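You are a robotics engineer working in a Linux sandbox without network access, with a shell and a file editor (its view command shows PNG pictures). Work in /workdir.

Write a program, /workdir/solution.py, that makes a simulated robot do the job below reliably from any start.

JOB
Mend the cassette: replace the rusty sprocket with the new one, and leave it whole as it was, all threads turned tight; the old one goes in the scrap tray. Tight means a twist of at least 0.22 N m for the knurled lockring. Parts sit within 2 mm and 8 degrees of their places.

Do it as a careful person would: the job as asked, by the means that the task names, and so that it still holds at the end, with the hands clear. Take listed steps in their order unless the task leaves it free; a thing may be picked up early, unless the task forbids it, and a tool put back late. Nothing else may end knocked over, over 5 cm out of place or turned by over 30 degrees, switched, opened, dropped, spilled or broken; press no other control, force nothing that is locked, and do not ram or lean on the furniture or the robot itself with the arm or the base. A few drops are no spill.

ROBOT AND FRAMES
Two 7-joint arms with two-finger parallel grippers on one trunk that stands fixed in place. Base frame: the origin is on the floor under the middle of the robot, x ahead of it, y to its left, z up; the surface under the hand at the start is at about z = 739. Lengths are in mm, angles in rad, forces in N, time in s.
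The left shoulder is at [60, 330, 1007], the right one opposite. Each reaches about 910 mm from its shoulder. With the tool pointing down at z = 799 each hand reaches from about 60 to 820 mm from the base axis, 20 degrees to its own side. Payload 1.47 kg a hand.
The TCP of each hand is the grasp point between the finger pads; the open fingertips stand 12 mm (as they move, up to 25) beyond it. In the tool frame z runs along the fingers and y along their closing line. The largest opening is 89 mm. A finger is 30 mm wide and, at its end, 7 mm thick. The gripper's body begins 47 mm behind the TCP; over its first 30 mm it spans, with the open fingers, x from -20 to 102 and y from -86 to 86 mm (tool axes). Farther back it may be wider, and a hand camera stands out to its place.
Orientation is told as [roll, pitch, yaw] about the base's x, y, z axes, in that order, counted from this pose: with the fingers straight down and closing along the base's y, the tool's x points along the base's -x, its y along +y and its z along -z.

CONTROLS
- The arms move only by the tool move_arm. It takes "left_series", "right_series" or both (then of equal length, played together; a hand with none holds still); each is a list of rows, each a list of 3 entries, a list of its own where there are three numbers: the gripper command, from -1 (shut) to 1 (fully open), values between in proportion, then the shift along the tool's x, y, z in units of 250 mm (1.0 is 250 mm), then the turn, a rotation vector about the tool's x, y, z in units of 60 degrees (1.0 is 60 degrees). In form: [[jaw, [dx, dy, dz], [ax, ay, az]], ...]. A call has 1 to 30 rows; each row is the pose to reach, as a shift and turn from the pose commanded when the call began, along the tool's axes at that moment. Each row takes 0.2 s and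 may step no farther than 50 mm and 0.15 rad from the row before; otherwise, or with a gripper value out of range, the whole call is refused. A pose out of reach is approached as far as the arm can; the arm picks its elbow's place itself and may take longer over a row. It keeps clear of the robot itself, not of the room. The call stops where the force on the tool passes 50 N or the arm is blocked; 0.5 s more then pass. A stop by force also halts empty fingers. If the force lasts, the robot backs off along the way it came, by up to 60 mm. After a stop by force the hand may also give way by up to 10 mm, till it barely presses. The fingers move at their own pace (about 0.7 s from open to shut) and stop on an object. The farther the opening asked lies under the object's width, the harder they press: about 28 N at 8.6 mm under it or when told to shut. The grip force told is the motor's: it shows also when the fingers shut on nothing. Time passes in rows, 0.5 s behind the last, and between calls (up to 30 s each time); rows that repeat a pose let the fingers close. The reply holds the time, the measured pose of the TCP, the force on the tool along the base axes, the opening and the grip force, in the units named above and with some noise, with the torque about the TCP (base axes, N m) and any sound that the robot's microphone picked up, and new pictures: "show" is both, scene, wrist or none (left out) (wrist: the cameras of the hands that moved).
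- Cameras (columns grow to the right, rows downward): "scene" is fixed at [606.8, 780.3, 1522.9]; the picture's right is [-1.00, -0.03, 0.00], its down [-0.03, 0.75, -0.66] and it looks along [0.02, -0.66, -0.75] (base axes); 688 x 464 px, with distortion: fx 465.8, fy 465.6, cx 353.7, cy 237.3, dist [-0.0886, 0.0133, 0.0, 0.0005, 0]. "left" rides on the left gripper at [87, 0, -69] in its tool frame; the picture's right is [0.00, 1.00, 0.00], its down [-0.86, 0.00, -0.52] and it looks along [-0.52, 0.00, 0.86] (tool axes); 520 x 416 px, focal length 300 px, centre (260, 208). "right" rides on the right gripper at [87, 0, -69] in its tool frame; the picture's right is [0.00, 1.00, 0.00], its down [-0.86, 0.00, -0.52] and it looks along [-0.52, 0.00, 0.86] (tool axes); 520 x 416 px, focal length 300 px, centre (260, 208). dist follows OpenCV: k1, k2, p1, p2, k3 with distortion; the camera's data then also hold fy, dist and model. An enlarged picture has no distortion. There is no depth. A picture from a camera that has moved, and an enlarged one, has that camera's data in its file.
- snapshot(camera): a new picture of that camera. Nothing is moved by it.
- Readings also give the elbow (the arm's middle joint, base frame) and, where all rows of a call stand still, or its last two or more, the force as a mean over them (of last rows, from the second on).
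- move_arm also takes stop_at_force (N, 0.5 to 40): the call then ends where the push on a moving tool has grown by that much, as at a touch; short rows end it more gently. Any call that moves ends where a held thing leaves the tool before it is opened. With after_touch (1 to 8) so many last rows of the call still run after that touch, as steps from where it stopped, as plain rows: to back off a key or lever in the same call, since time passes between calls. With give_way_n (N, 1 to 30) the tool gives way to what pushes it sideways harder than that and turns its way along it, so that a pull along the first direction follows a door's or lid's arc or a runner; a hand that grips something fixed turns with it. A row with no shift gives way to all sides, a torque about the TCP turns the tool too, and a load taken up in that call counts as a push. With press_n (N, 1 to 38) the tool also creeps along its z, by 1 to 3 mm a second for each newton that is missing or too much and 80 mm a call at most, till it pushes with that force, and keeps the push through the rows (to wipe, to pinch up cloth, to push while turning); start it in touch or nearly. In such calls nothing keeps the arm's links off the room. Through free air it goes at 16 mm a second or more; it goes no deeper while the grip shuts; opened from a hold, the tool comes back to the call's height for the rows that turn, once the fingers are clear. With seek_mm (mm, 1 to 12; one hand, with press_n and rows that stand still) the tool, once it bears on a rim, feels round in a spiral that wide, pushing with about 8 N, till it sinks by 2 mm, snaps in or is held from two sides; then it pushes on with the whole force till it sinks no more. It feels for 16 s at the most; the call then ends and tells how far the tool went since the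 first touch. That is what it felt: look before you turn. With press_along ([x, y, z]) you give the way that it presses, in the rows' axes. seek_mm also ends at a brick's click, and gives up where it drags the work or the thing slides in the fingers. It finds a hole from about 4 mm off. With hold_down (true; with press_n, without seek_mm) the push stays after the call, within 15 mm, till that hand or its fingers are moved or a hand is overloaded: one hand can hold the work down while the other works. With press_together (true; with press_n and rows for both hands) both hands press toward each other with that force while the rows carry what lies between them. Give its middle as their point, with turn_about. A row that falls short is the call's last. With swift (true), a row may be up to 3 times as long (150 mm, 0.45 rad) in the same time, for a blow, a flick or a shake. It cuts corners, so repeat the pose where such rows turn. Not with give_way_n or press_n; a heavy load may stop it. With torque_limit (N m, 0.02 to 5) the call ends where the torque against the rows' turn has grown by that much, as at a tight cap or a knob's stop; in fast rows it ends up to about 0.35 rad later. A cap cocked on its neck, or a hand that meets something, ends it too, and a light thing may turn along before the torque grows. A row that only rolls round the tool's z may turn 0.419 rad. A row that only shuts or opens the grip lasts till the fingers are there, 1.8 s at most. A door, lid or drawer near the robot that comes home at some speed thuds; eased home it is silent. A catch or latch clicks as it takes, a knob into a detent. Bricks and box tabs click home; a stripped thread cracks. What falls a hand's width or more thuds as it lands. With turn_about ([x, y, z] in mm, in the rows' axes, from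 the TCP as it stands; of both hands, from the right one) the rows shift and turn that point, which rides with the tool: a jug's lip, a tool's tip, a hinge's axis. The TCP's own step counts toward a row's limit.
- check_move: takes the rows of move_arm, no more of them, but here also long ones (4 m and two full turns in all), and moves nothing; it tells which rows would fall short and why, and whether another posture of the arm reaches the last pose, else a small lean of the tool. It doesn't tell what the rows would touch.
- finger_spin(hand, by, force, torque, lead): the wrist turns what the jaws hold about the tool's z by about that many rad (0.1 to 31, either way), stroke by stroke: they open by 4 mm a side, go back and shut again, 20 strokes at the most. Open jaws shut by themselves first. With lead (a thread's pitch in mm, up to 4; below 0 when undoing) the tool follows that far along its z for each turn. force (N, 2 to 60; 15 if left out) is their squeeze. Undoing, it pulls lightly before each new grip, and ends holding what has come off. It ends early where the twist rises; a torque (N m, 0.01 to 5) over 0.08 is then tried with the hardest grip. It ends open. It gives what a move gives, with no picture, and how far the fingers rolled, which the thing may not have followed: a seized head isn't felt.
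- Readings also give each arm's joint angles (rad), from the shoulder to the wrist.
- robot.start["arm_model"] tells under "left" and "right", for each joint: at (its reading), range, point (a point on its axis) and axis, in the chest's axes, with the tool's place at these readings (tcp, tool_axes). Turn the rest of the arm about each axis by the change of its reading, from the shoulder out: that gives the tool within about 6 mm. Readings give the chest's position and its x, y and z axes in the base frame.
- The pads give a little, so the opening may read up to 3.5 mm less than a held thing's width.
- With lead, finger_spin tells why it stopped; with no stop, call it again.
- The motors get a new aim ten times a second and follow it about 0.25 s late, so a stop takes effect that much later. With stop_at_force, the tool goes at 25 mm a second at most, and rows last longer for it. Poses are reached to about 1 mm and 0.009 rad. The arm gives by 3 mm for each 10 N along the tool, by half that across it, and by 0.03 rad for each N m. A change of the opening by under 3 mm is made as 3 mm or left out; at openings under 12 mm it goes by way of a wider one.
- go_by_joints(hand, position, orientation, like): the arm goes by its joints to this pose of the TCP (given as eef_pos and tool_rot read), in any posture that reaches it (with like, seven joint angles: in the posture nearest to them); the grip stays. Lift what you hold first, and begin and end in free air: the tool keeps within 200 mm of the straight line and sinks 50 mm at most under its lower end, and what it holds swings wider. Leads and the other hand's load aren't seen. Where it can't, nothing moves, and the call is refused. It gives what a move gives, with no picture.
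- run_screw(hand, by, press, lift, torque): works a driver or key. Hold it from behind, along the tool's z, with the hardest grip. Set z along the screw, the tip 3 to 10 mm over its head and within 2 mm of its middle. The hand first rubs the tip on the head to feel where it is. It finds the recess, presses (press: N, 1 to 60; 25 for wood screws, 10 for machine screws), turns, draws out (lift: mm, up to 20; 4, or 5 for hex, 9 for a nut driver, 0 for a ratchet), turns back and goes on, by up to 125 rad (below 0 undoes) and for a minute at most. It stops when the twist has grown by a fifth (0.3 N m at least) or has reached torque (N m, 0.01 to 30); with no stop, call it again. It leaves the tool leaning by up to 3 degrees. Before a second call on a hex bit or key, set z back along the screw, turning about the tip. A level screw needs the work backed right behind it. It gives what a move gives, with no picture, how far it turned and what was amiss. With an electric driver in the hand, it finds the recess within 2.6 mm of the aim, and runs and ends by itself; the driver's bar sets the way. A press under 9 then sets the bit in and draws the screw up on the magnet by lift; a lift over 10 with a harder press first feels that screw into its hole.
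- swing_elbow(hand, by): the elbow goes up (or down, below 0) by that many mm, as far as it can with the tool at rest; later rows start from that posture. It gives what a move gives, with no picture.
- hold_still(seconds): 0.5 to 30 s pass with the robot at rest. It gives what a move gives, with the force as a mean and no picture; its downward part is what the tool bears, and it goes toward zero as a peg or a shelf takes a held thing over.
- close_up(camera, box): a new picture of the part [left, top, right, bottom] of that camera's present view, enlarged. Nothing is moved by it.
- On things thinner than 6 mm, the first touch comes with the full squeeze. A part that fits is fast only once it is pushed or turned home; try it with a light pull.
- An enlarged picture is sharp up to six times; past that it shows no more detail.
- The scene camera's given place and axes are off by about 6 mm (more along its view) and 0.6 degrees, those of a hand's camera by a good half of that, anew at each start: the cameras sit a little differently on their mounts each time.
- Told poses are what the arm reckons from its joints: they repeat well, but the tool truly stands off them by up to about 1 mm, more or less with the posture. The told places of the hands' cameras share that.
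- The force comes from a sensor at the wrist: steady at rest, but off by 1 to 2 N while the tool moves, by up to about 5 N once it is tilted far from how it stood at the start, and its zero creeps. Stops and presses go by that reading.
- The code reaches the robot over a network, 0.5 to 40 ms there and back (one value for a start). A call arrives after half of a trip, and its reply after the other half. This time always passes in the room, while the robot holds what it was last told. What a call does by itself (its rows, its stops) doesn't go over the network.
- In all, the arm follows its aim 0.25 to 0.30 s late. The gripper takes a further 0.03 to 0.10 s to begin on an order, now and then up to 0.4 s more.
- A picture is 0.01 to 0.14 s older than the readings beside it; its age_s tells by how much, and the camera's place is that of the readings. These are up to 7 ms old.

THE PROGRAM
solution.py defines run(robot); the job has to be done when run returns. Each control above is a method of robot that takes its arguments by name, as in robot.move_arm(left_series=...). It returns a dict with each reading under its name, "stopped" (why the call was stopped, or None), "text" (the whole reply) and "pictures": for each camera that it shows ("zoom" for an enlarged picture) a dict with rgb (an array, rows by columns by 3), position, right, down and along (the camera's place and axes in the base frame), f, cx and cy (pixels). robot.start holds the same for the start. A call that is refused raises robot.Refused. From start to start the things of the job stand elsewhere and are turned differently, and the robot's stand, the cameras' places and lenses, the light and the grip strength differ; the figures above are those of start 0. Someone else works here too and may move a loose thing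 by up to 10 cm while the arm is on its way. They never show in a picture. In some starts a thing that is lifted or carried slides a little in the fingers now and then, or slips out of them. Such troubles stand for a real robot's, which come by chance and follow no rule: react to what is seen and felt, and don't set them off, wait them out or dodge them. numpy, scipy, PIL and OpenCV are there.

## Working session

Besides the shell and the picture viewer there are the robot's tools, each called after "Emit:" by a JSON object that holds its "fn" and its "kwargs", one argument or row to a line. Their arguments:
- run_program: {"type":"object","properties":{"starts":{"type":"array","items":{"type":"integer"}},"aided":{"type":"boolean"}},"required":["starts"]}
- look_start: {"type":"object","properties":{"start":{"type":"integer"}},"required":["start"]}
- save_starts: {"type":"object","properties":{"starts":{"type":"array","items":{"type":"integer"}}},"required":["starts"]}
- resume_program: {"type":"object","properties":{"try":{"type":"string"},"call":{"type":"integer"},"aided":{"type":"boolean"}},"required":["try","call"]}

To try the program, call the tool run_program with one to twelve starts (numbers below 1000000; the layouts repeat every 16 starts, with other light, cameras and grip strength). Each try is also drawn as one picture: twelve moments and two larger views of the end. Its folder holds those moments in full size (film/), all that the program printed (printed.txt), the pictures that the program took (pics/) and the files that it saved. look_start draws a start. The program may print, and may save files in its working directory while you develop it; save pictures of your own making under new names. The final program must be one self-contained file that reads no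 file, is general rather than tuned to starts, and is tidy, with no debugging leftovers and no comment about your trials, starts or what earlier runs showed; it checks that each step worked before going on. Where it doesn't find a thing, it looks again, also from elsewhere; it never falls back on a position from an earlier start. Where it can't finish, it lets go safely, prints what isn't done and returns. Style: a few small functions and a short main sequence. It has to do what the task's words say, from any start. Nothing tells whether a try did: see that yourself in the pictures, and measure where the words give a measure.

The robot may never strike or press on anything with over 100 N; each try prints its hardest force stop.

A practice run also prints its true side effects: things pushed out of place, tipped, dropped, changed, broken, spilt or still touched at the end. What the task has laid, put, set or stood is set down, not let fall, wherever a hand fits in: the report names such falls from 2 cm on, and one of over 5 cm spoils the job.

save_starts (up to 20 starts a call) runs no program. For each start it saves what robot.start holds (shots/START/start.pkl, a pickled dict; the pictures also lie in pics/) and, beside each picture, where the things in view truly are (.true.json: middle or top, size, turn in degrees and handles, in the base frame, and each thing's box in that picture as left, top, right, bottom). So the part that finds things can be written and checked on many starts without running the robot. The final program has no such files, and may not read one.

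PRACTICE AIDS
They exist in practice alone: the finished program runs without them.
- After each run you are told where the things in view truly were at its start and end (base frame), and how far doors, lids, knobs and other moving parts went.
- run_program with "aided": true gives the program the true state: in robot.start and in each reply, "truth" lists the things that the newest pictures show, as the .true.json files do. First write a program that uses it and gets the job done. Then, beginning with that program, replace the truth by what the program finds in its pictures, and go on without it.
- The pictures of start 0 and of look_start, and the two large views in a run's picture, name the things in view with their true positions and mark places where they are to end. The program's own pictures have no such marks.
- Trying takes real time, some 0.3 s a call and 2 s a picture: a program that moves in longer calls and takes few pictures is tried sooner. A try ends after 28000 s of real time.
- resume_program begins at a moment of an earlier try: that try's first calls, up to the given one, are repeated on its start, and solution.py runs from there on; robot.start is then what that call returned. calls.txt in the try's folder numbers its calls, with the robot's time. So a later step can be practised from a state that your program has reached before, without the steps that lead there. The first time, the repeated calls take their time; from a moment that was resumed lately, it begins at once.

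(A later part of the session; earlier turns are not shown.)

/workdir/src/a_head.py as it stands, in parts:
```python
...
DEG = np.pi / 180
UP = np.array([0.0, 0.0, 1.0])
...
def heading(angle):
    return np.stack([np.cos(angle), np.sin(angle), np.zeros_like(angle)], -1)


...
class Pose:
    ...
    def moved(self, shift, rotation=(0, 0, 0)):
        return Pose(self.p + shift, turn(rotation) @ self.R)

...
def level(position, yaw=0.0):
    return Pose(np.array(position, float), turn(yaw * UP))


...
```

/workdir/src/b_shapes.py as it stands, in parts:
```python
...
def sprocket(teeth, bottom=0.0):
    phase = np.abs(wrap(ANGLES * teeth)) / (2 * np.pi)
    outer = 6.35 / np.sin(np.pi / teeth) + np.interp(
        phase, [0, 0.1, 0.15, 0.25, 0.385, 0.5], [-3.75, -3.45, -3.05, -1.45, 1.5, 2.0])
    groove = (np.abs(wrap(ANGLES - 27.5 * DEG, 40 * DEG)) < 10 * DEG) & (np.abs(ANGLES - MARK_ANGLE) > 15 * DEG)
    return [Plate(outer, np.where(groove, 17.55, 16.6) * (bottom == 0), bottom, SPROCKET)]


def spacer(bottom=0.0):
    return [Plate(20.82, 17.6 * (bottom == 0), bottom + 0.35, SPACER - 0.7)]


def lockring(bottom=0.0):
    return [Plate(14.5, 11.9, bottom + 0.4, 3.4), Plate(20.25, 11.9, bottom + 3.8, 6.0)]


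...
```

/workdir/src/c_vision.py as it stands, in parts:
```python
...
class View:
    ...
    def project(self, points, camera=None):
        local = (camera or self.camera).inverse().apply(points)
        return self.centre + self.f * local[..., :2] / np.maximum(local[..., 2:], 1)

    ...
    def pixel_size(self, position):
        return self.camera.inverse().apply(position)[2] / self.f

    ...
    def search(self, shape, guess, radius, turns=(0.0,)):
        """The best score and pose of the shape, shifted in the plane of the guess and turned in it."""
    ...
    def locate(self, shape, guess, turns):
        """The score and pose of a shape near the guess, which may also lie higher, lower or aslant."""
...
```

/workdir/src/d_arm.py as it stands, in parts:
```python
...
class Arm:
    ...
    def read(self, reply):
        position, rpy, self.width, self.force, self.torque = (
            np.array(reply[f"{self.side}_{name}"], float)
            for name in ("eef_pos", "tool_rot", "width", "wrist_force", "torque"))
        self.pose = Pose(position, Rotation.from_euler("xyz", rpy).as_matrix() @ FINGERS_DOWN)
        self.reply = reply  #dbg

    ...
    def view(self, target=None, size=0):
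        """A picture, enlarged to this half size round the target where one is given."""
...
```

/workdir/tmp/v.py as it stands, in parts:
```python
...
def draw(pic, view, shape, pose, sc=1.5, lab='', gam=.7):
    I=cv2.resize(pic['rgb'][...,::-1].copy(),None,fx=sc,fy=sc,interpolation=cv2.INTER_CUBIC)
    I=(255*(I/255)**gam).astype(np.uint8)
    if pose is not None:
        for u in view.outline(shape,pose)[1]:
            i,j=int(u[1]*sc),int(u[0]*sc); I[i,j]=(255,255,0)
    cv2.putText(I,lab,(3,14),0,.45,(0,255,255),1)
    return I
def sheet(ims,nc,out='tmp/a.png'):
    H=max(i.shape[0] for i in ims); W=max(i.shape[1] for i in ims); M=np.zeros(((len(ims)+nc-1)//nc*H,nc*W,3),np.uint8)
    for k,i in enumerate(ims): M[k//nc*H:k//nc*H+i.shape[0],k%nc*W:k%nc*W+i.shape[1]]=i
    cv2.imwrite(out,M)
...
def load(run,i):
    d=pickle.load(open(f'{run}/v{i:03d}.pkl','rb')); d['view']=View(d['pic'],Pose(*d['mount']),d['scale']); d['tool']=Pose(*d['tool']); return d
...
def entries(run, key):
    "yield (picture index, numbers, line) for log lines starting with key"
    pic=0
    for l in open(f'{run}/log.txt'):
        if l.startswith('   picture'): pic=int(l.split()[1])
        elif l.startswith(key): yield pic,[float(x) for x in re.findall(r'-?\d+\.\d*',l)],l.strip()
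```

Emit:
{"fn": "run_program", "kwargs": {
  "starts": [1,2,3,4,5,6,7,8,9,10,11,13],
  "aided": true
}}

```text
start 1: the program ran to its end; ended at 265 s after 180 calls; force stops 0; side effects: none; picture: runs/025_start1/film.png
truly, at the start (base frame, mm): riveted sprocket cluster middle [694.0, 75.0, 798.0], turned -99.0 degrees; sixteen tooth sprocket middle [694.0, 75.0, 806.0], turned -99.0 degrees; new sprocket middle [709.0, 406.0, 748.0], turned -49.0 degrees; thirteen tooth sprocket middle [694.0, 75.0, 816.0], turned -99.0 degrees; twelve tooth sprocket middle [694.0, 75.0, 821.0], turned -99.0 degrees; knurled lockring middle [694.0, 75.0, 824.0], turned 157.0 degrees; rusty sprocket middle [694.0, 75.0, 811.0], turned -99.0 degrees; scrap top [638.0, -166.0, 734.0], turned -123.0 degrees; scrap tray middle [638.0, -166.0, 744.0], turned -123.0 degrees; cassette stand middle [694.0, 75.0, 777.0], turned -99.0 degrees; sprocket board middle [737.0, 316.0, 740.0], turned -99.0 degrees
truly, at the end (base frame, mm):

start 2: the program ran to its end; ended at 177 s after 103 calls; force stops 0; side effects: wc stand is still touched; picture: runs/025_start2/film.png
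truly, at the start (base frame, mm): riveted sprocket cluster middle [667.0, 125.0, 803.0], turned -98.0 degrees; sixteen tooth sprocket middle [667.0, 125.0, 810.0], turned -98.0 degrees; new sprocket middle [676.0, 458.0, 754.0], turned -48.0 degrees; thirteen tooth sprocket middle [667.0, 125.0, 820.0], turned -98.0 degrees; twelve tooth sprocket middle [667.0, 125.0, 824.0], turned -98.0 degrees; knurled lockring middle [667.0, 125.0, 828.0], turned 162.0 degrees; rusty sprocket middle [667.0, 125.0, 815.0], turned -98.0 degrees; scrap top [636.0, -117.0, 741.0], turned -97.0 degrees; scrap tray middle [636.0, -117.0, 751.0], turned -97.0 degrees; cassette stand middle [667.0, 125.0, 783.0], turned -98.0 degrees; club jersey middle [708.0, -376.0, 773.0], its own corners (two of the hem, then the upper outer ends) [[629.0, -360.0, 739.0], [706.0, -353.0, 739.0], [709.0, -476.0, 738.0], [659.0, -295.0, 740.0]], the middle of its top edge [791.0, -441.0, 739.0], 17% lying open
truly, at the end (base frame, mm): riveted sprocket cluster middle [667.0, 125.0, 803.0], turned -98.0 degrees; sixteen tooth sprocket middle [667.0, 125.0, 810.0], turned -98.0 degrees; new sprocket middle [676.0, 458.0, 754.0], turned -48.0 degrees; thirteen tooth sprocket middle [667.0, 125.0, 820.0], turned -98.0 degrees; spacer ring middle [667.0, 125.0, 822.0], turned -98.0 degrees; twelve tooth sprocket middle [645.0, 114.0, 819.0], turned -84.0 degrees; knurled lockring middle [557.0, 176.0, 742.0], turned 155.0 degrees; rusty sprocket middle [667.0, 125.0, 815.0], turned -98.0 degrees; scrap top [636.0, -117.0, 741.0], turned -97.0 degrees; cassette stand middle [667.0, 125.0, 783.0], turned -98.0 degrees; scrap tray middle [636.0, -117.0, 751.0], turned -97.0 degrees; cassette leaflet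 middle [919.0, 91.0, 870.0], turned -109.0 degrees; sprocket board middle [708.0, 367.0, 747.0], turned -98.0 degrees

start 3: the program crashed; ended at 164 s after 96 calls; force stops 0; side effects: none; picture: runs/025_start3/film.png
truly, at the start (base frame, mm): riveted sprocket cluster middle [687.0, 69.0, 803.0], turned -101.0 degrees; sixteen tooth sprocket middle [688.0, 69.0, 811.0], turned -101.0 degrees; new sprocket middle [716.0, 410.0, 753.0], turned -51.0 degrees; thirteen tooth sprocket middle [688.0, 69.0, 821.0], turned -101.0 degrees; twelve tooth sprocket middle [688.0, 69.0, 826.0], turned -101.0 degrees; knurled lockring middle [687.0, 69.0, 829.0], turned -101.0 degrees; rusty sprocket middle [688.0, 69.0, 816.0], turned -101.0 degrees; scrap top [670.0, -109.0, 738.0], turned -127.0 degrees; scrap tray middle [670.0, -109.0, 748.0], turned -127.0 degrees; red towel middle [799.0, 608.0, 750.0], its own corners [[825.0, 544.0, 735.0], [893.0, 607.0, 735.0], [716.0, 652.0, 735.0], [705.0, 491.0, 735.0]], 35% lying open
truly, at the end (base frame, mm): 
Traceback (most recent call last):
  File "solution.py", line 1124, in run
    bring(bench, part, 'parked')
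    ~~~~~^^^^^^^^^^^^^^^^^^^^^^^
  File "solution.py", line 1033, in bring
    bench.find(part)
    ~~~~~~~~~~^^^^^^
  File "solution.py", line 684, in find
    if part.pose and self.sight(part):
                     ~~~~~~~~~~^^^^^^
  File "solution.py", line 668, in sight
    if np.linalg.norm(pose.p - before) < 12 and abs(self.grip_yaw(part) - yaw) < 1:
                      ^^^^^^
AttributeError: 'bool' object has no attribute 'p'

start 4: the program crashed; ended at 180 s after 107 calls; force stops 0; side effects: none; picture: runs/025_start4/film.png
truly, at the start (base frame, mm): riveted sprocket cluster middle [635.0, 166.0, 798.0], turned -81.0 degrees; sixteen tooth sprocket middle [635.0, 166.0, 806.0], turned -81.0 degrees; new sprocket middle [537.0, 495.0, 749.0], turned -31.0 degrees; thirteen tooth sprocket middle [635.0, 166.0, 815.0], turned -81.0 degrees; twelve tooth sprocket middle [635.0, 166.0, 820.0], turned -81.0 degrees; knurled lockring middle [635.0, 166.0, 823.0], turned 91.0 degrees; rusty sprocket middle [635.0, 166.0, 810.0], turned -81.0 degrees; scrap top [628.0, -45.0, 736.0], turned -60.0 degrees; sprocket board middle [600.0, 409.0, 741.0], turned -81.0 degrees; scrap tray middle [628.0, -45.0, 748.0], turned -60.0 degrees; cassette stand middle [635.0, 166.0, 778.0], turned -81.0 degrees
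truly, at the end (base frame, mm): riveted sprocket cluster middle [635.0, 166.0, 798.0], turned -81.0 degrees; sixteen tooth sprocket middle [635.0, 166.0, 806.0], turned -81.0 degrees; new sprocket middle [537.0, 495.0, 749.0], turned -31.0 degrees; thirteen tooth sprocket middle [635.0, 166.0, 815.0], turned -81.0 degrees; twelve tooth sprocket middle [634.0, 167.0, 820.0], turned -81.0 degrees; knurled lockring middle [507.0, 65.0, 737.0], turned -82.0 degrees; rusty sprocket middle [635.0, 166.0, 810.0], turned -81.0 degrees; scrap top [628.0, -45.0, 736.0], turned -60.0 degrees; cassette stand middle [635.0, 166.0, 778.0], turned -81.0 degrees; scrap tray middle [628.0, -45.0, 748.0], turned -60.0 degrees; sprocket board middle [600.0, 409.0, 741.0], turned -81.0 degrees; cassette leaflet middle [864.0, 253.0, 865.0], turned -87.0 degrees
Traceback (most recent call last):
  File "solution.py", line 1124, in run
    bring(bench, part, 'parked')
    ~~~~~^^^^^^^^^^^^^^^^^^^^^^^
  File "solution.py", line 1033, in bring
    bench.find(part)
    ~~~~~~~~~~^^^^^^
  File "solution.py", line 684, in find
    if part.pose and self.sight(part):
                     ~~~~~~~~~~^^^^^^
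  File "solution.py", line 668, in sight
    if np.linalg.norm(pose.p - before) < 12 and abs(self.grip_yaw(part) - yaw) < 1:
                      ^^^^^^
AttributeError: 'bool' object has no attribute 'p'

start 5: the program ran to its end; ended at 180 s after 114 calls; force stops 3, the hardest at 73 N; side effects: wc stand is still touched; picture: runs/025_start5/film.png
truly, at the start (base frame, mm): riveted sprocket cluster middle [681.0, 86.0, 811.0], turned -82.0 degrees; sixteen tooth sprocket middle [681.0, 86.0, 820.0], turned -82.0 degrees; new sprocket middle [594.0, 415.0, 761.0], turned -32.0 degrees; thirteen tooth sprocket middle [681.0, 86.0, 829.0], turned -82.0 degrees; spacer ring middle [681.0, 86.0, 832.0], turned -82.0 degrees; twelve tooth sprocket middle [681.0, 86.0, 834.0], turned -82.0 degrees; knurled lockring middle [681.0, 86.0, 838.0], turned -114.0 degrees; rusty sprocket middle [681.0, 86.0, 824.0], turned -82.0 degrees; scrap top [749.0, -67.0, 746.0], turned -79.0 degrees; sprocket board middle [652.0, 329.0, 753.0], turned -82.0 degrees; cassette stand middle [681.0, 86.0, 790.0], turned -82.0 degrees
truly, at the end (base frame, mm): riveted sprocket cluster middle [681.0, 86.0, 811.0], turned -82.0 degrees; sixteen tooth sprocket middle [681.0, 86.0, 820.0], turned -82.0 degrees; new sprocket middle [594.0, 415.0, 761.0], turned -32.0 degrees; thirteen tooth sprocket middle [681.0, 86.0, 829.0], turned -82.0 degrees; spacer ring middle [681.0, 86.0, 832.0], turned -82.0 degrees; twelve tooth sprocket middle [659.0, 71.0, 827.0], turned -83.0 degrees; knurled lockring middle [223.0, 804.0, 760.0], turned 87.0 degrees; rusty sprocket middle [681.0, 86.0, 824.0], turned -82.0 degrees; scrap top [749.0, -67.0, 746.0],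 turned -79.0 degrees; cassette stand middle [681.0, 86.0, 790.0], turned -82.0 degrees; scrap tray middle [749.0, -67.0, 757.0], turned -79.0 degrees; sprocket board middle [652.0, 329.0, 753.0], turned -82.0 degrees; cassette leaflet middle [956.0, 160.0, 875.0], turned -78.0 degrees

start 6: the program ran to its end; ended at 231 s after 147 calls; force stops 0; side effects: wc stand is still touched; picture: runs/025_start6/film.png
truly, at the start (base frame, mm): riveted sprocket cluster middle [646.0, 105.0, 802.0], turned -83.0 degrees; sixteen tooth sprocket middle [646.0, 105.0, 810.0], turned -83.0 degrees; new sprocket middle [563.0, 425.0, 756.0], turned -33.0 degrees; thirteen tooth sprocket middle [646.0, 105.0, 820.0], turned -83.0 degrees; twelve tooth sprocket middle [646.0, 105.0, 824.0], turned -83.0 degrees; knurled lockring middle [646.0, 105.0, 827.0], turned -83.0 degrees; rusty sprocket middle [646.0, 105.0, 815.0], turned -83.0 degrees; scrap top [654.0, -80.0, 741.0], turned -109.0 degrees; scrap tray middle [654.0, -80.0, 752.0], turned -109.0 degrees; cassette stand middle [646.0, 105.0, 782.0], turned -83.0 degrees; sprocket board middle [620.0, 349.0, 747.0], turned -83.0 degrees
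truly, at the end (base frame, mm): riveted sprocket cluster middle [646.0, 105.0, 802.0], turned -83.0 degrees; sixteen tooth sprocket middle [646.0, 105.0, 810.0], turned -83.0 degrees; new sprocket middle [563.0, 425.0, 756.0], turned -33.0 degrees; spacer ring middle [646.0, 105.0, 817.0], turned -83.0 degrees; thirteen tooth sprocket middle [625.0, 91.0, 818.0], turned -85.0 degrees; spacer ring middle [551.0, 133.0, 739.0], turned -62.0 degrees; twelve tooth sprocket middle [578.0, 60.0, 748.0], turned 29.0 degrees; knurled lockring middle [546.0, 28.0, 742.0], turned 139.0 degrees; rusty sprocket middle [646.0, 105.0, 815.0], turned -83.0 degrees; cassette stand middle [646.0, 105.0, 782.0], turned -83.0 degrees; scrap tray middle [654.0, -80.0, 752.0], turned -109.0 degrees; cassette leaflet middle [879.0, 153.0, 870.0], turned -86.0 degrees; sprocket board middle [620.0, 349.0, 747.0], turned -83.0 degrees

start 7: the program crashed; ended at 147 s after 97 calls; force stops 0; side effects: none; picture: runs/025_start7/film.png
truly, at the start (base frame, mm): riveted sprocket cluster middle [713.0, 83.0, 815.0], turned -96.0 degrees; sixteen tooth sprocket middle [713.0, 83.0, 823.0], turned -96.0 degrees; new sprocket middle [710.0, 422.0, 763.0], turned -46.0 degrees; thirteen tooth sprocket middle [713.0, 83.0, 833.0], turned -96.0 degrees; twelve tooth sprocket middle [713.0, 83.0, 838.0], turned -96.0 degrees; knurled lockring middle [713.0, 83.0, 841.0], turned -176.0 degrees; rusty sprocket middle [713.0, 83.0, 828.0], turned -96.0 degrees; scrap top [670.0, -91.0, 749.0], turned -115.0 degrees
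truly, at the end (base frame, mm): riveted sprocket cluster middle [713.0, 83.0, 815.0], turned -96.0 degrees; sixteen tooth sprocket middle [713.0, 83.0, 823.0], turned -96.0 degrees; new sprocket middle [710.0, 422.0, 763.0], turned -46.0 degrees; thirteen tooth sprocket middle [713.0, 83.0, 833.0], turned -96.0 degrees; spacer ring middle [713.0, 83.0, 835.0], turned -96.0 degrees; twelve tooth sprocket middle [713.0, 83.0, 838.0], turned -96.0 degrees; knurled lockring middle [701.0, 87.0, 846.0], turned 178.0 degrees; rusty sprocket middle [713.0, 83.0, 828.0], turned -96.0 degrees; scrap top [670.0, -91.0, 749.0], turned -115.0 degrees; cassette stand middle [713.0, 83.0, 793.0], turned -96.0 degrees; cassette leaflet middle [929.0, 101.0, 878.0], turned -97.0 degrees; scrap tray middle [670.0, -91.0, 759.0], turned -115.0 degrees; sprocket board middle [746.0, 326.0, 755.0], turned -96.0 degrees
Traceback (most recent call last):
  File "solution.py", line 1143, in run
    bench.sight(part); pick_up(bench, part, 0); let_go(bench, part)
    ~~~~~~~~~~~^^^^^^
  File "solution.py", line 668, in sight
    if np.linalg.norm(pose.p - before) < 12 and abs(self.grip_yaw(part) - yaw) < 1:
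                      ^^^^^^
AttributeError: 'bool' object has no attribute 'p'

start 8: the program crashed; ended at 149 s after 88 calls; force stops 0; side effects: none; picture: runs/025_start8/film.png
truly, at the start (base frame, mm): riveted sprocket cluster middle [709.0, 121.0, 798.0], turned -78.0 degrees; sixteen tooth sprocket middle [709.0, 121.0, 806.0], turned -78.0 degrees; new sprocket middle [604.0, 437.0, 750.0], turned -28.0 degrees; thirteen tooth sprocket middle [709.0, 121.0, 816.0], turned -78.0 degrees; twelve tooth sprocket middle [709.0, 121.0, 820.0], turned -78.0 degrees; knurled lockring middle [709.0, 121.0, 824.0], turned -125.0 degrees; rusty sprocket middle [709.0, 121.0, 811.0], turned -78.0 degrees; scrap top [754.0, -95.0, 735.0], turned -49.0 degrees; scrap tray middle [754.0, -95.0, 745.0], turned -49.0 degrees; sprocket board middle [664.0, 362.0, 742.0], turned -78.0 degrees; cassette stand middle [709.0, 121.0, 777.0], turned -78.0 degrees
truly, at the end (base frame, mm): riveted sprocket cluster middle [709.0, 121.0, 798.0], turned -78.0 degrees; sixteen tooth sprocket middle [709.0, 121.0, 806.0], turned -78.0 degrees; new sprocket middle [604.0, 437.0, 750.0], turned -28.0 degrees; thirteen tooth sprocket middle [709.0, 121.0, 815.0], turned -78.0 degrees; spacer ring middle [709.0, 121.0, 818.0], turned -78.0 degrees; twelve tooth sprocket middle [709.0, 121.0, 820.0], turned -78.0 degrees; knurled lockring middle [709.0, 121.0, 826.0], turned -136.0 degrees; rusty sprocket middle [709.0, 121.0, 811.0], turned -78.0 degrees; scrap top [754.0, -95.0, 735.0], turned -49.0 degrees; cassette stand middle [709.0, 121.0, 777.0], turned -78.0 degrees; scrap tray middle [754.0, -95.0, 745.0], turned -49.0 degrees; cassette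 leaflet middle [995.0, 149.0, 864.0], turned -84.0 degrees; sprocket board middle [664.0, 362.0, 742.0], turned -78.0 degrees
Traceback (most recent call last):
  File "solution.py", line 1143, in run
    bench.sight(part); pick_up(bench, part, 0); let_go(bench, part)
    ~~~~~~~~~~~^^^^^^
  File "solution.py", line 668, in sight
    if np.linalg.norm(pose.p - before) < 12 and abs(self.grip_yaw(part) - yaw) < 1:
                      ^^^^^^
AttributeError: 'bool' object has no attribute 'p'

start 9: the program crashed; ended at 169 s after 105 calls; force stops 0; side effects: none; picture: runs/025_start9/film.png
truly, at the start (base frame, mm): riveted sprocket cluster middle [590.0, 284.0, 803.0], turned -81.0 degrees; sixteen tooth sprocket middle [590.0, 284.0, 812.0], turned -81.0 degrees; new sprocket middle [496.0, 610.0, 752.0], turned -31.0 degrees; thirteen tooth sprocket middle [590.0, 284.0, 822.0], turned -81.0 degrees; twelve tooth sprocket middle [590.0, 284.0, 826.0], turned -81.0 degrees; knurled lockring middle [590.0, 284.0, 830.0], turned -122.0 degrees; rusty sprocket middle [590.0, 284.0, 817.0], turned -81.0 degrees; scrap top [614.0, 36.0, 739.0], turned -52.0 degrees; scrap tray middle [614.0, 36.0, 750.0], turned -52.0 degrees; sprocket board middle [556.0, 527.0, 745.0], turned -81.0 degrees; cassette stand middle [590.0, 284.0, 782.0], turned -81.0 degrees; club jersey middle [778.0, -182.0, 770.0], its own corners (two of the hem, then the upper outer ends) [[698.0, -190.0, 737.0], [770.0, -160.0, 736.0], [810.0, -276.0, 736.0], [707.0, -119.0, 738.0]], the middle of its top edge [878.0, -219.0, 737.0], 17% lying open; cassette leaflet middle [830.0, 368.0, 868.0], turned -89.0 degrees
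truly, at the end (base frame, mm): riveted sprocket cluster middle [590.0, 284.0, 803.0], turned -81.0 degrees; sixteen tooth sprocket middle [590.0, 284.0, 812.0], turned -81.0 degrees; thirteen tooth sprocket middle [590.0, 284.0, 821.0], turned -81.0 degrees; spacer ring middle [590.0, 284.0, 824.0], turned -81.0 degrees; twelve tooth sprocket middle [590.0, 284.0, 826.0], turned -81.0 degrees; knurled lockring middle [590.0, 284.0, 833.0], turned 177.0 degrees; rusty sprocket middle [590.0, 284.0, 816.0], turned -81.0 degrees; scrap top [614.0, 36.0, 739.0], turned -52.0 degrees; cassette stand middle [590.0, 284.0, 782.0], turned -81.0 degrees; cassette leaflet middle [830.0, 368.0, 868.0], turned -89.0 degrees; sprocket board middle [556.0, 527.0, 745.0], turned -81.0 degrees; scrap tray middle [614.0, 36.0, 750.0], turned -52.0 degrees; brown mailer front wall middle [575.0, 282.0, 526.0], turned to 0.0 degrees (shut 90.0, open 0.0); brown mailer right front ear middle [593.0, 170.0, 526.0], turned to -0.0 degrees (shut 90.0, open 0.0)
truly, parts that move: brown mailer front wall turns from 90 (shut) to 0 (open) degrees: 0 at the start, 0 to 0 on the way, 0 at the end; brown mailer right front ear turns from 90 (shut) to 0 (open) degrees: -0 at the start, -0 to -0 on the way, -0 at the end
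Traceback (most recent call last):
  File "solution.py", line 1143, in run
    bench.sight(part); pick_up(bench, part, 0); let_go(bench, part)
    ~~~~~~~~~~~^^^^^^
  File "solution.py", line 668, in sight
    if np.linalg.norm(pose.p - before) < 12 and abs(self.grip_yaw(part) - yaw) < 1:
                      ^^^^^^
AttributeError: 'bool' object has no attribute 'p'

start 10: the program crashed; ended at 178 s after 102 calls; force stops 0; side effects: none; picture: runs/025_start10/film.png
truly, at the start (base frame, mm): riveted sprocket cluster middle [629.0, 133.0, 812.0], turned -85.0 degrees; sixteen tooth sprocket middle [629.0, 133.0, 820.0], turned -85.0 degrees; new sprocket middle [558.0, 462.0, 762.0], turned -35.0 degrees; thirteen tooth sprocket middle [629.0, 133.0, 830.0], turned -85.0 degrees; twelve tooth sprocket middle [629.0, 133.0, 835.0], turned -85.0 degrees; knurled lockring middle [629.0, 133.0, 838.0], turned -142.0 degrees; rusty sprocket middle [629.0, 133.0, 825.0], turned -85.0 degrees; scrap top [644.0, -59.0, 748.0], turned -62.0 degrees; scrap tray middle [644.0, -59.0, 758.0], turned -62.0 degrees; sprocket board middle [611.0, 378.0, 754.0], turned -85.0 degrees; cassette stand middle [629.0, 133.0, 791.0], turned -85.0 degrees
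truly, at the end (base frame, mm): riveted sprocket cluster middle [629.0, 133.0, 812.0], turned -85.0 degrees; sixteen tooth sprocket middle [629.0, 133.0, 820.0], turned -85.0 degrees; thirteen tooth sprocket middle [629.0, 133.0, 830.0], turned -85.0 degrees; twelve tooth sprocket middle [629.0, 133.0, 835.0], turned -85.0 degrees; knurled lockring middle [499.0, 38.0, 749.0], turned 150.0 degrees; rusty sprocket middle [629.0, 133.0, 825.0], turned -85.0 degrees; scrap top [644.0, -59.0, 748.0], turned -62.0 degrees; cassette stand middle [629.0, 133.0, 791.0], turned -85.0 degrees; scrap tray middle [644.0, -59.0, 758.0], turned -62.0 degrees; sprocket board middle [611.0, 378.0, 754.0], turned -85.0 degrees; cassette leaflet middle [897.0, 112.0, 876.0], turned -90.0 degrees
Traceback (most recent call last):
  File "solution.py", line 1124, in run
    bring(bench, part, 'parked')
    ~~~~~^^^^^^^^^^^^^^^^^^^^^^^
  File "solution.py", line 1033, in bring
    bench.find(part)
    ~~~~~~~~~~^^^^^^
  File "solution.py", line 684, in find
    if part.pose and self.sight(part):
                     ~~~~~~~~~~^^^^^^
  File "solution.py", line 668, in sight
    if np.linalg.norm(pose.p - before) < 12 and abs(self.grip_yaw(part) - yaw) < 1:
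                      ^^^^^^
AttributeError: 'bool' object has no attribute 'p'

start 11: the program ran to its end; ended at 198 s after 124 calls; force stops 0; side effects: wc stand is still touched; picture: runs/025_start11/film.png
truly, at the start (base frame, mm): riveted sprocket cluster middle [721.0, 91.0, 796.0], turned -94.0 degrees; sixteen tooth sprocket middle [721.0, 91.0, 804.0], turned -94.0 degrees; new sprocket middle [705.0, 427.0, 749.0], turned -44.0 degrees; thirteen tooth sprocket middle [721.0, 91.0, 813.0], turned -94.0 degrees; twelve tooth sprocket middle [721.0, 91.0, 818.0], turned -94.0 degrees; knurled lockring middle [721.0, 91.0, 821.0], turned 19.0 degrees; rusty sprocket middle [721.0, 91.0, 809.0], turned -94.0 degrees; scrap top [700.0, -80.0, 735.0], turned -96.0 degrees; scrap tray middle [700.0, -80.0, 745.0], turned -96.0 degrees; cassette stand middle [721.0, 91.0, 776.0], turned -94.0 degrees
truly, at the end (base frame, mm): riveted sprocket cluster middle [721.0, 91.0, 796.0], turned -94.0 degrees; sixteen tooth sprocket middle [721.0, 91.0, 804.0], turned -94.0 degrees; new sprocket middle [705.0, 427.0, 749.0], turned -44.0 degrees; thirteen tooth sprocket middle [721.0, 91.0, 813.0], turned -94.0 degrees; spacer ring middle [721.0, 91.0, 816.0], turned -94.0 degrees; twelve tooth sprocket middle [699.0, 100.0, 813.0], turned -94.0 degrees; knurled lockring middle [601.0, 61.0, 736.0], turned -138.0 degrees; rusty sprocket middle [721.0, 91.0, 809.0], turned -94.0 degrees; scrap top [700.0, -80.0, 735.0], turned -96.0 degrees; cassette stand middle [721.0, 91.0, 776.0], turned -94.0 degrees; scrap tray middle [700.0, -80.0, 745.0], turned -96.0 degrees; cassette leaflet middle [962.0, 47.0, 864.0], turned -87.0 degrees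; sprocket board middle [742.0, 335.0, 741.0], turned -94.0 degrees

start 13: the program crashed; ended at 139 s after 88 calls; force stops 0; side effects: none; picture: runs/025_start13/film.png
truly, at the start (base frame, mm): riveted sprocket cluster middle [664.0, 94.0, 816.0], turned -81.0 degrees; sixteen tooth sprocket middle [664.0, 94.0, 824.0], turned -81.0 degrees; new sprocket middle [566.0, 422.0, 768.0], turned -31.0 degrees; thirteen tooth sprocket middle [664.0, 94.0, 834.0], turned -81.0 degrees; twelve tooth sprocket middle [664.0, 94.0, 839.0], turned -81.0 degrees; knurled lockring middle [664.0, 94.0, 842.0], turned -120.0 degrees; rusty sprocket middle [664.0, 94.0, 829.0], turned -81.0 degrees; scrap top [717.0, -98.0, 753.0], turned -91.0 degrees; scrap tray middle [717.0, -98.0, 765.0], turned -91.0 degrees; cassette stand middle [664.0, 94.0, 796.0], turned -81.0 degrees
truly, at the end (base frame, mm): riveted sprocket cluster middle [664.0, 94.0, 816.0], turned -81.0 degrees; sixteen tooth sprocket middle [664.0, 94.0, 824.0], turned -81.0 degrees; new sprocket middle [566.0, 422.0, 768.0], turned -31.0 degrees; thirteen tooth sprocket middle [664.0, 94.0, 834.0], turned -81.0 degrees; spacer ring middle [664.0, 94.0, 836.0], turned -80.0 degrees; twelve tooth sprocket middle [664.0, 94.0, 838.0], turned -80.0 degrees; knurled lockring middle [664.0, 94.0, 845.0], turned -124.0 degrees; rusty sprocket middle [664.0, 94.0, 829.0], turned -81.0 degrees; scrap top [717.0, -98.0, 753.0], turned -91.0 degrees; cassette stand middle [664.0, 94.0, 796.0], turned -81.0 degrees; scrap tray middle [717.0, -98.0, 765.0], turned -91.0 degrees; cassette leaflet middle [919.0, 147.0, 882.0], turned -78.0 degrees; sprocket board middle [628.0, 336.0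, 760.0], turned -81.0 degrees
Traceback (most recent call last):
  File "solution.py", line 1143, in run
    bench.sight(part); pick_up(bench, part, 0); let_go(bench, part)
    ~~~~~~~~~~~^^^^^^
  File "solution.py", line 668, in sight
    if np.linalg.norm(pose.p - before) < 12 and abs(self.grip_yaw(part) - yaw) < 1:
                      ^^^^^^
AttributeError: 'bool' object has no attribute 'p'
```

```bash
cd /workdir; for s in 1 2 5 6 7 8 9 11 13 3 4 10; do echo "== $s"; grep -h 'DROP\|TRUTH\|MISHAP\|^sight\|handover\|overturned' runs/025_start$s/log.txt | sed 's/array//g' | cut -c1-170; done; grep -B4 -A3 'passed its limit' runs/025_start5/log.txt | cut -c1-210
```

```text
== 1
DROP lockring 37.56
TRUTH lockring [('knurled lockring', [618.0, 93.0, 744.0], -47.0, 152)] [([ -6.58, -77.79,  13.7 ])]
DROP 12 tooth sprocket 0
TRUTH 12 tooth sprocket [('twelve tooth sprocket', [781.0, 69.0, 731.0], -132.0, 180)] [([-7.94, 87.06,  0.7 ])]
DROP upper spacer 17.7
TRUTH upper spacer [('spacer ring', [594.0, 87.0, 740.0], -74.0, 155)] [([   3.07, -100.49,    9.7 ])]
DROP 13 tooth sprocket 60.31
TRUTH 13 tooth sprocket [] []
DROP lower spacer 6.97
TRUTH lower spacer [] []
DROP rusty sprocket 0
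TRUTH rusty sprocket [] []
== 2
DROP lockring 35.89
TRUTH lockring [('knurled lockring', [557.0, 176.0, 742.0], 155.0, 0)] [([ -34.5 , -116.18,    4.8 ])]
DROP 12 tooth sprocket 38.84
TRUTH 12 tooth sprocket [('twelve tooth sprocket', [645.0, 114.0, 819.0], -84.0, 42)] [([ 14.75, -20.47,  81.8 ])]
sight 12 tooth sprocket 0.35 [669.86 125.77 815.89] [24.86 11.77 -3.11] 14.98 9.61
MISHAP something is in the way to the 12 tooth sprocket
== 5
DROP lockring 35.14
TRUTH lockring [('knurled lockring', [223.0, 804.0, 760.0], 87.0, 89)] [([-773.54, -356.52,   17.11])]
DROP 12 tooth sprocket 42.19
TRUTH 12 tooth sprocket [('twelve tooth sprocket', [659.0, 71.0, 827.0], -83.0, 43)] [([ 12.07, -23.6 ,  84.11])]
sight 12 tooth sprocket 0.33 [679.94  82.05 830.09] [20.94 11.05  3.09] 9.33 2.0
MISHAP something is in the way to the 12 tooth sprocket
== 6
DROP lockring 72.66
TRUTH lockring [('knurled lockring', [547.0, 29.0, 742.0], 139.0, 0)] [([  62.91, -108.25,    4.51])]
DROP 12 tooth sprocket 61.76
TRUTH 12 tooth sprocket [('twelve tooth sprocket', [578.0, 60.0, 748.0], 29.0, 156)] [([ 36.72, -73.37,  10.51])]
DROP upper spacer 91.66
TRUTH upper spacer [('spacer ring', [551.0, 133.0, 739.0], -62.0, 180)] [([-39.18, -91.42,   1.51])]
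DROP 13 tooth sprocket 13.49
TRUTH 13 tooth sprocket [('thirteen tooth sprocket', [625.0, 91.0, 818.0], -85.0, 43)] [([ 11.51, -22.78,  80.51])]
sight 13 tooth sprocket 0.33 [649.42 105.63 811.56] [24.42 14.63 -6.44] -2.47 12.59
MISHAP the fingers do not get round the 13 tooth sprocket
== 7
DROP lockring 14.89
TRUTH lockring [('knurled lockring', [701.0, 87.0, 846.0], 178.0, 11)] [([ -2.38, -11.91, 100.71])]
   overturned 0.26 0.56
sight lockring 0.56 [701.44  85.66 842.58] [ 0.44 -1.34 -3.42] -0.25 10.52
== 8
DROP lockring 0
TRUTH lockring [('knurled lockring', [709.0, 121.0, 826.0], -136.0, 0)] [([ 0.79, -0.14, 94.45])]
   overturned 0.32 0.55
sight lockring 0.55 [709.12 121.35 821.04] [ 0.12  0.35 -4.96] -0.03 0.7
== 9
DROP lockring 0
TRUTH lockring [('knurled lockring', [590.0, 284.0, 833.0], 177.0, 0)] [([ 0.19,  0.05, 97.85])]
   overturned 0.32 0.56
sight lockring 0.56 [589.89 283.52 828.39] [-0.11 -0.48 -4.61] 0.01 0.71
== 11
DROP lockring 49.39
TRUTH lockring [('knurled lockring', [601.0, 61.0, 736.0], -138.0, 0)] [([  37.61, -117.93,    4.75])]
DROP 12 tooth sprocket 26.04
TRUTH 12 tooth sprocket [('twelve tooth sprocket', [699.0, 100.0, 813.0], -94.0, 43)] [([ -7.76, -22.51,  81.75])]
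sight 12 tooth sprocket 0.35 [719.41  89.2  811.95] [ 20.41 -10.8   -1.05] 0.14 4.03
MISHAP the fingers do not get round the 12 tooth sprocket
== 13
DROP lockring 0
TRUTH lockring [('knurled lockring', [664.0, 94.0, 845.0], -124.0, 0)] [([ 0.25,  0.46, 95.95])]
   overturned 0.29 0.54
sight lockring 0.54 [663.39  93.93 839.86] [-0.61 -0.07 -5.14] 0.0 0.27
== 3
MISHAP the part slipped out of the fingers
TRUTH []
   overturned 0.49 0.39
sight lockring 0.49 [583.58  46.28 736.5 ] [-34.83  -6.12  -7.12] 1.4 0.95
== 4
handover 38.5 38.5 [ 0.2 -0.8  0.8] [ 1.  -0.4  1. ]
TRUTH [('knurled lockring', [507.0, 65.0, 737.0], -82.0, 180)]
   overturned 0.72 0.65
sight lockring 0.72 [506.65  64.84 732.52] [-1.35 -1.16  0.33] -0.0 0.47
== 10
handover 38.9 38.9 [ 0.   0.1 -0.3] [ 2.  -2.8 -0.1]
TRUTH [('knurled lockring', [499.0, 38.0, 749.0], 150.0, 180)]
   overturned 0.76 0.64
sight lockring 0.76 [498.39  37.99 744.4 ] [ 0.39 -0.01  0.7 ] -0.05 0.25
      t=132.8 [621.5 137.6 985.2] yaw=89.8 w=88.4 [ 0.3 -0.1  0.1] Tz=-0.04 [-0.   0.3 -1.5]  
   picture 9
TRUTH lockring [('knurled lockring', [223.0, 804.0, 760.0], 87.0, 89)] [array([-773.54, -356.52,   17.11])]
      t=136.2 [423.6 471.5 941.4] yaw=-164.1 w=88.4 [-0.1  0.   0.2] Tz=-0.02 [-0.4 -0.2 -0.1]  
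      t=139.1 [276.2 722.  909.1] yaw=-84.2 w=88.4 [ 0.2 -2.3  0.9] Tz=0.03 [-0.8 -0.   0.6]  stopped in row 12 : the force on the tool passed its limit at 50 N (the readings are from after the stop)
      t=140.2 [273.1 722.6 899.4] yaw=-81.6 w=88.4 [ 0.  -0.6 -0.3] Tz=-0.03 [-0.8  0.   0.7] by joints stopped : the force on the tool passed its limit at 53 N (the readings are from after the stop)
      t=141.2 [277.9 731.  892. ] yaw=-78.0 w=88.4 [ 0.1  0.  -0.9] Tz=-0.01 [-0.7  0.   0.8]  stopped in row 3 : the force on the tool passed its limit at 73 N (the readings are from after the stop)
   picture 10
      t=144.2 [483.8 409.1 915.2] yaw=-173.4 w=88.4 [0.2 0.  0.2] Tz=-0.01 [-0.2 -0.1 -0.1]  
      t=147.9 [687.8  90.4 938.6] yaw=90.7 w=88.4 [0.  0.1 0. ] Tz=-0.02 [ 0.2  0.8 -1.1]  
```

```bash
cd /workdir && cat > tmp/t3.py <<'E'
exec(open('/workdir/tmp/v.py').read())
ims=[]
for s in (1,2,6,7,11):
    run=f'runs/025_start{s}'
    for pic,v,l in entries(run,'TRUTH'):
        if '[] []' in l: continue
        tilt=int(re.search(r', (\d+)\)\]',l).group(1))
        if tilt in (0,180): continue
        d=load(run,pic+1); ims.append(draw(d['pic'],d['view'],None,None,.62,f'{s} {pic+1} tilt {tilt}'))
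d=load('runs/025_start1',max(int(f[-7:-4]) for f in glob.glob('runs/025_start1/v*.pkl'))); ims.append(draw(d['pic'],d['view'],None,None,.62))
d=load('runs/025_start5',10); ims.append(draw(d['pic'],d['view'],None,None,.62))
ims.append(cv2.resize(cv2.imread(sorted(glob.glob('runs/025_start1/film/*'))[-3]),(322,258)))
ims.append(cv2.resize(cv2.imread('shots/5/pics/000_scene.png'),(322,258)))
sheet(ims,4)
E
python3 tmp/t3.py; ls runs/025_start1/film/ runs/025_start1/pics | head -40 | tr '\n' ' '; grep -B6 -m1 MISHAP runs/025_start3/log.txt | cut -c1-170
```

```text
runs/025_start1/film/: 00_0s.png 01_22s.png 02_44s.png 03_68s.png 04_85s.png 05_103s.png 06_126s.png 07_150s.png 08_177s.png 09_222s.png 10_248s.png 11_265s.png  runs/025_start1/pics: 000_left.json 000_left.png 000_right.json 000_right.png 000_scene.json 000_scene.png 008_left.json 008_left.png 009_zoom.json 009_zoom.png 013_left.json 013_left.png 024_zoom.json 024_zoom.png 028_zoom.json 028_zoom.png 032_zoom.json 032_zoom.png 037_zoom.json 037_zoom.png 047_zoom.json 047_zoom.png 099_left.json 099_left.png 100_left.json       t=144.9 [688.1  69.4 856.3] yaw=-34.7 w=39.9 [-0.3 -1.1  3.8] Tz=-0.01 [0.7 0.9 2.7]  
      t=146.9 [687.8  69.6 863.5] yaw=-34.8 w=39.9 [ 0.1  0.1 -0.8] Tz=-0.01 [0.7 0.9 2.7] {'stop_at_force': 4} 
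unscrewed 3
      t=147.9 [687.6  69.6 864.1] yaw=-34.8 w=39.9 [ 0.1  0.3 -0.3] Tz=-0.02 [0.7 0.9 2.7] {'stop_at_force': 10} 
      t=148.7 [687.1  70.  877.7] yaw=-34.8 w=39.9 [-0.1  0.3 -0.7] Tz=-0.01 [0.7 0.9 2.7]  
      t=151.9 [617.8  51.8 885.2] yaw=-139.4 w=0.0 [ 0.   0.1 -0.7] Tz=-0.02 [0.7 0.6 1.1]  stopped in row 14 : the held thing left the tool
MISHAP the part slipped out of the fingers
```

View /workdir/tmp/a.png

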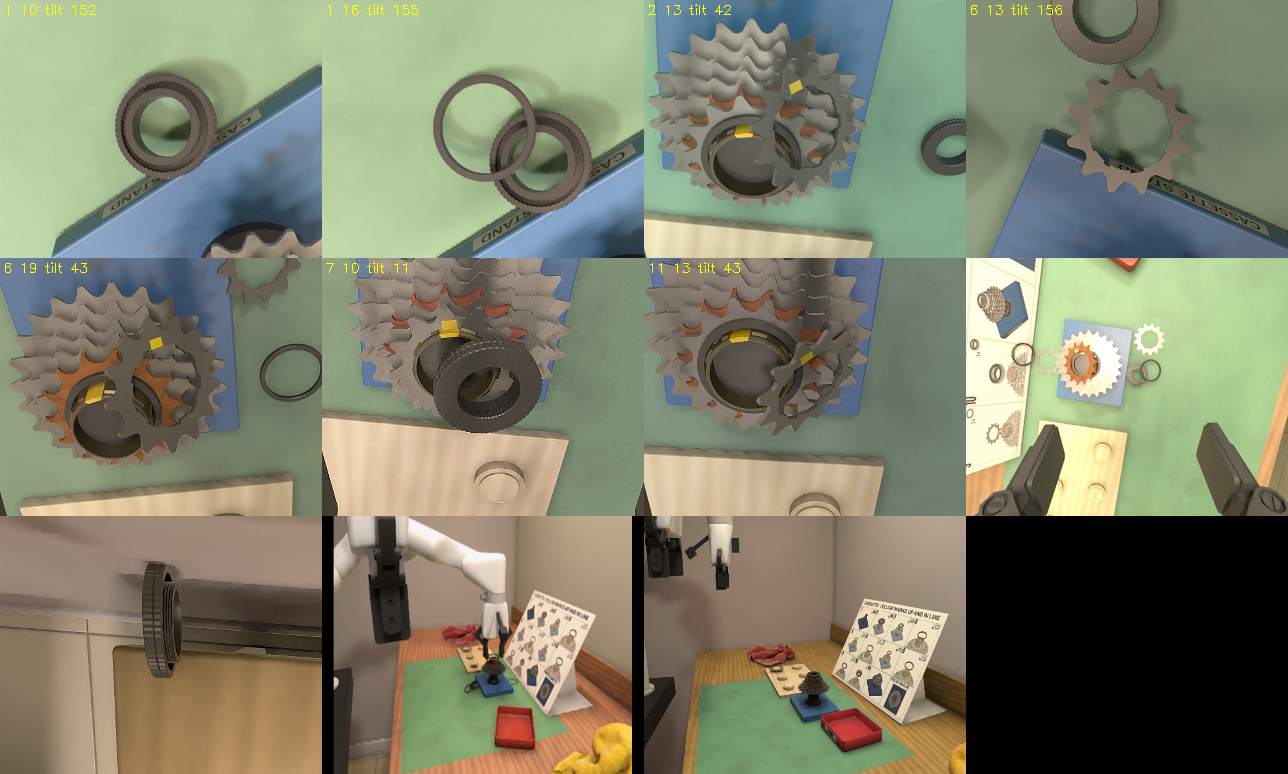

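```bash
cd /workdir && cat > tmp/t4.py <<'E'
exec(open('/workdir/tmp/v.py').read())
def log(*a): pass
def rests(stand, sc, view):
    out=[('flat',level((view.camera.p[0]+x,view.camera.p[1]+y,stand.p[2]+z)),95) for x in (-90,90) for y in (-90,90) for z in (2,16)]
    for nm,n,r,z,lean,rad in (('nose',1,0,94,0,18),('cone',16,25,85,.75,10),('edge',4,80,9,.45,70)):
        for a in np.arange(n)*2*np.pi/n:
            out.append((nm,stand@level((r*heading(a)+z*UP)*sc).moved(0,lean*heading(a+np.pi/2)),rad))
    return out
ims=[]
for s in (1,2,5,6,7,8,11):
    run=f'runs/025_start{s}'
    st=[v for _,v,_ in entries(run,'stand')][-1]; stand=level(st[2:5],st[5]*DEG)
    for pic,v,l in entries(run,'TRUTH'):
        if '[] []' in l or v[0]<300: continue
        tilt=int(re.search(r', (\d+)\)\]',l).group(1)); nm=l.split()[1]; p=np.array(v[:3])
        sh={'lockring':lockring(),'12':sprocket(12),'13':sprocket(13)}.get(nm,spacer())
        turns=np.arange(-14,14.1,2.8)*DEG if nm[0]=='1' else (0.,)
        for k in (0,1):
            t=time.time(); d=load(run,pic+k); V=d['view']
            R=sorted([(*V.search(sh,g,r,turns[::2-k]),n) for n,g,r in rests(stand,d['scale'],V) if not k or (n!='flat' and np.linalg.norm(g.p-p)<70)],key=lambda r:-r[0])
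            good=lambda q: np.linalg.norm(V.project(q.p)-V.project(p))*V.pixel_size(p)<7
            T=[r for r in R if good(r[1])][:1]; F=[r for r in R if not good(r[1])][:3]
            print(s,nm,tilt,'near' if k else 'far ','true',[(round(r[0],2),r[2]) for r in T],'false',[(round(r[0],2),r[2]) for r in F],round(time.time()-t,1),end=' ')
            if not k: far=T[0][1] if T else level(p); print(); continue
            t=time.time(); sc,q=V.locate(sh,far,turns); print('LOC',round(sc,2),q.p-p,round(q.tilt/DEG),round(time.time()-t,1))
            if tilt not in (0,180): ims.append(draw(d['pic'],V,sh,q,.8,f'{s} {sc:.2f}'))
sheet(ims,3)
E
python3 tmp/t4.py
```

```text
1 lockring 152 far  true [(0.87, 'edge')] false [(0.51, 'flat'), (0.5, 'edge'), (0.5, 'flat')] 0.4 
1 lockring 152 near true [(0.84, 'edge')] false [] 0.1 LOC 0.75 [ 2.94  0.04 -6.24] 29 0.1
1 12 180 far  true [(0.41, 'flat')] false [(0.34, 'nose'), (0.32, 'flat'), (0.31, 'flat')] 0.9 
1 12 180 near true [(0.64, 'edge')] false [] 0.2 LOC 0.66 [-0.19  0.67 -1.82] 0 0.1
1 upper 155 far  true [(0.8, 'edge')] false [(0.8, 'flat'), (0.79, 'flat'), (0.73, 'flat')] 0.4 
1 upper 155 near true [(0.79, 'edge')] false [] 0.1 LOC 0.9 [ 0.11 -0.42 -2.01] 24 0.1
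2 lockring 0 far  true [(0.91, 'flat')] false [(0.49, 'nose'), (0.47, 'flat'), (0.47, 'flat')] 0.4 
2 lockring 0 near true [(0.72, 'edge')] false [] 0.1 LOC 0.75 [-0.2   0.41 -3.14] 2 0.1
2 12 42 far  true [(0.56, 'cone')] false [(0.3, 'nose'), (0.25, 'flat'), (0.25, 'flat')] 0.9 
2 12 42 near true [(0.34, 'cone')] false [(0.29, 'nose'), (0.16, 'cone'), (0.15, 'cone')] 1.0 LOC 0.59 [ 0.8   0.79 -1.38] 42 5.2
5 12 43 far  true [(0.64, 'cone')] false [(0.37, 'nose'), (0.22, 'flat'), (0.21, 'flat')] 0.8 
5 12 43 near true [(0.46, 'cone')] false [(0.27, 'nose'), (0.15, 'cone'), (0.13, 'cone')] 0.9 LOC 0.61 [ 0.18  0.23 -0.75] 43 5.1
6 lockring 0 far  true [(0.86, 'flat')] false [(0.48, 'nose'), (0.47, 'flat'), (0.47, 'flat')] 0.4 
6 lockring 0 near true [] false [] 0.0 LOC 0.74 [-0.83 -0.52 -2.39] 2 0.1
6 12 156 far  true [(0.58, 'edge')] false [(0.41, 'nose'), (0.24, 'flat'), (0.22, 'flat')] 0.8 
6 12 156 near true [(0.56, 'edge')] false [] 0.2 LOC 0.57 [ 1.34  0.54 -1.83] 24 5.0
6 upper 180 far  true [(0.86, 'flat')] false [(0.81, 'flat'), (0.81, 'flat'), (0.73, 'flat')] 0.4 
6 upper 180 near true [(0.87, 'edge')] false [] 0.1 LOC 0.97 [-0.21 -0.14 -0.69] 1 0.1
6 13 43 far  true [(0.52, 'cone')] false [(0.43, 'edge'), (0.37, 'nose'), (0.36, 'flat')] 0.9 
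6 13 43 near true [(0.54, 'cone')] false [(0.31, 'nose'), (0.15, 'cone'), (0.14, 'cone')] 1.0 LOC 0.63 [ 0.12  0.92 -0.81] 43 5.1
7 lockring 11 far  true [(0.7, 'nose')] false [(0.29, 'edge'), (0.29, 'flat'), (0.28, 'edge')] 0.4 
7 lockring 11 near true [(0.35, 'nose')] false [(0.19, 'cone'), (0.19, 'cone'), (0.15, 'cone')] 0.3 LOC 0.58 [ 0.5  -1.17 -3.48] 10 1.8
8 lockring 0 far  true [(0.77, 'nose')] false [(0.42, 'flat'), (0.35, 'flat'), (0.34, 'flat')] 0.4 
8 lockring 0 near true [(0.58, 'nose')] false [(0.16, 'cone'), (0.15, 'cone'), (0.15, 'cone')] 0.3 LOC 0.56 [ 0.07  0.4  -5.28] 0 1.7
11 lockring 0 far  true [(0.89, 'flat')] false [(0.49, 'nose'), (0.47, 'flat'), (0.47, 'flat')] 0.3 
11 lockring 0 near true [(0.66, 'edge')] false [] 0.1 LOC 0.74 [-1.33 -0.3  -2.83] 2 0.1
11 12 43 far  true [(0.55, 'cone')] false [(0.33, 'nose'), (0.27, 'flat'), (0.26, 'flat')] 0.8 
11 12 43 near true [(0.36, 'cone')] false [(0.31, 'nose'), (0.17, 'cone'), (0.15, 'cone')] 0.9 LOC 0.68 [ 0.38 -0.56 -1.28] 43 0.1
```

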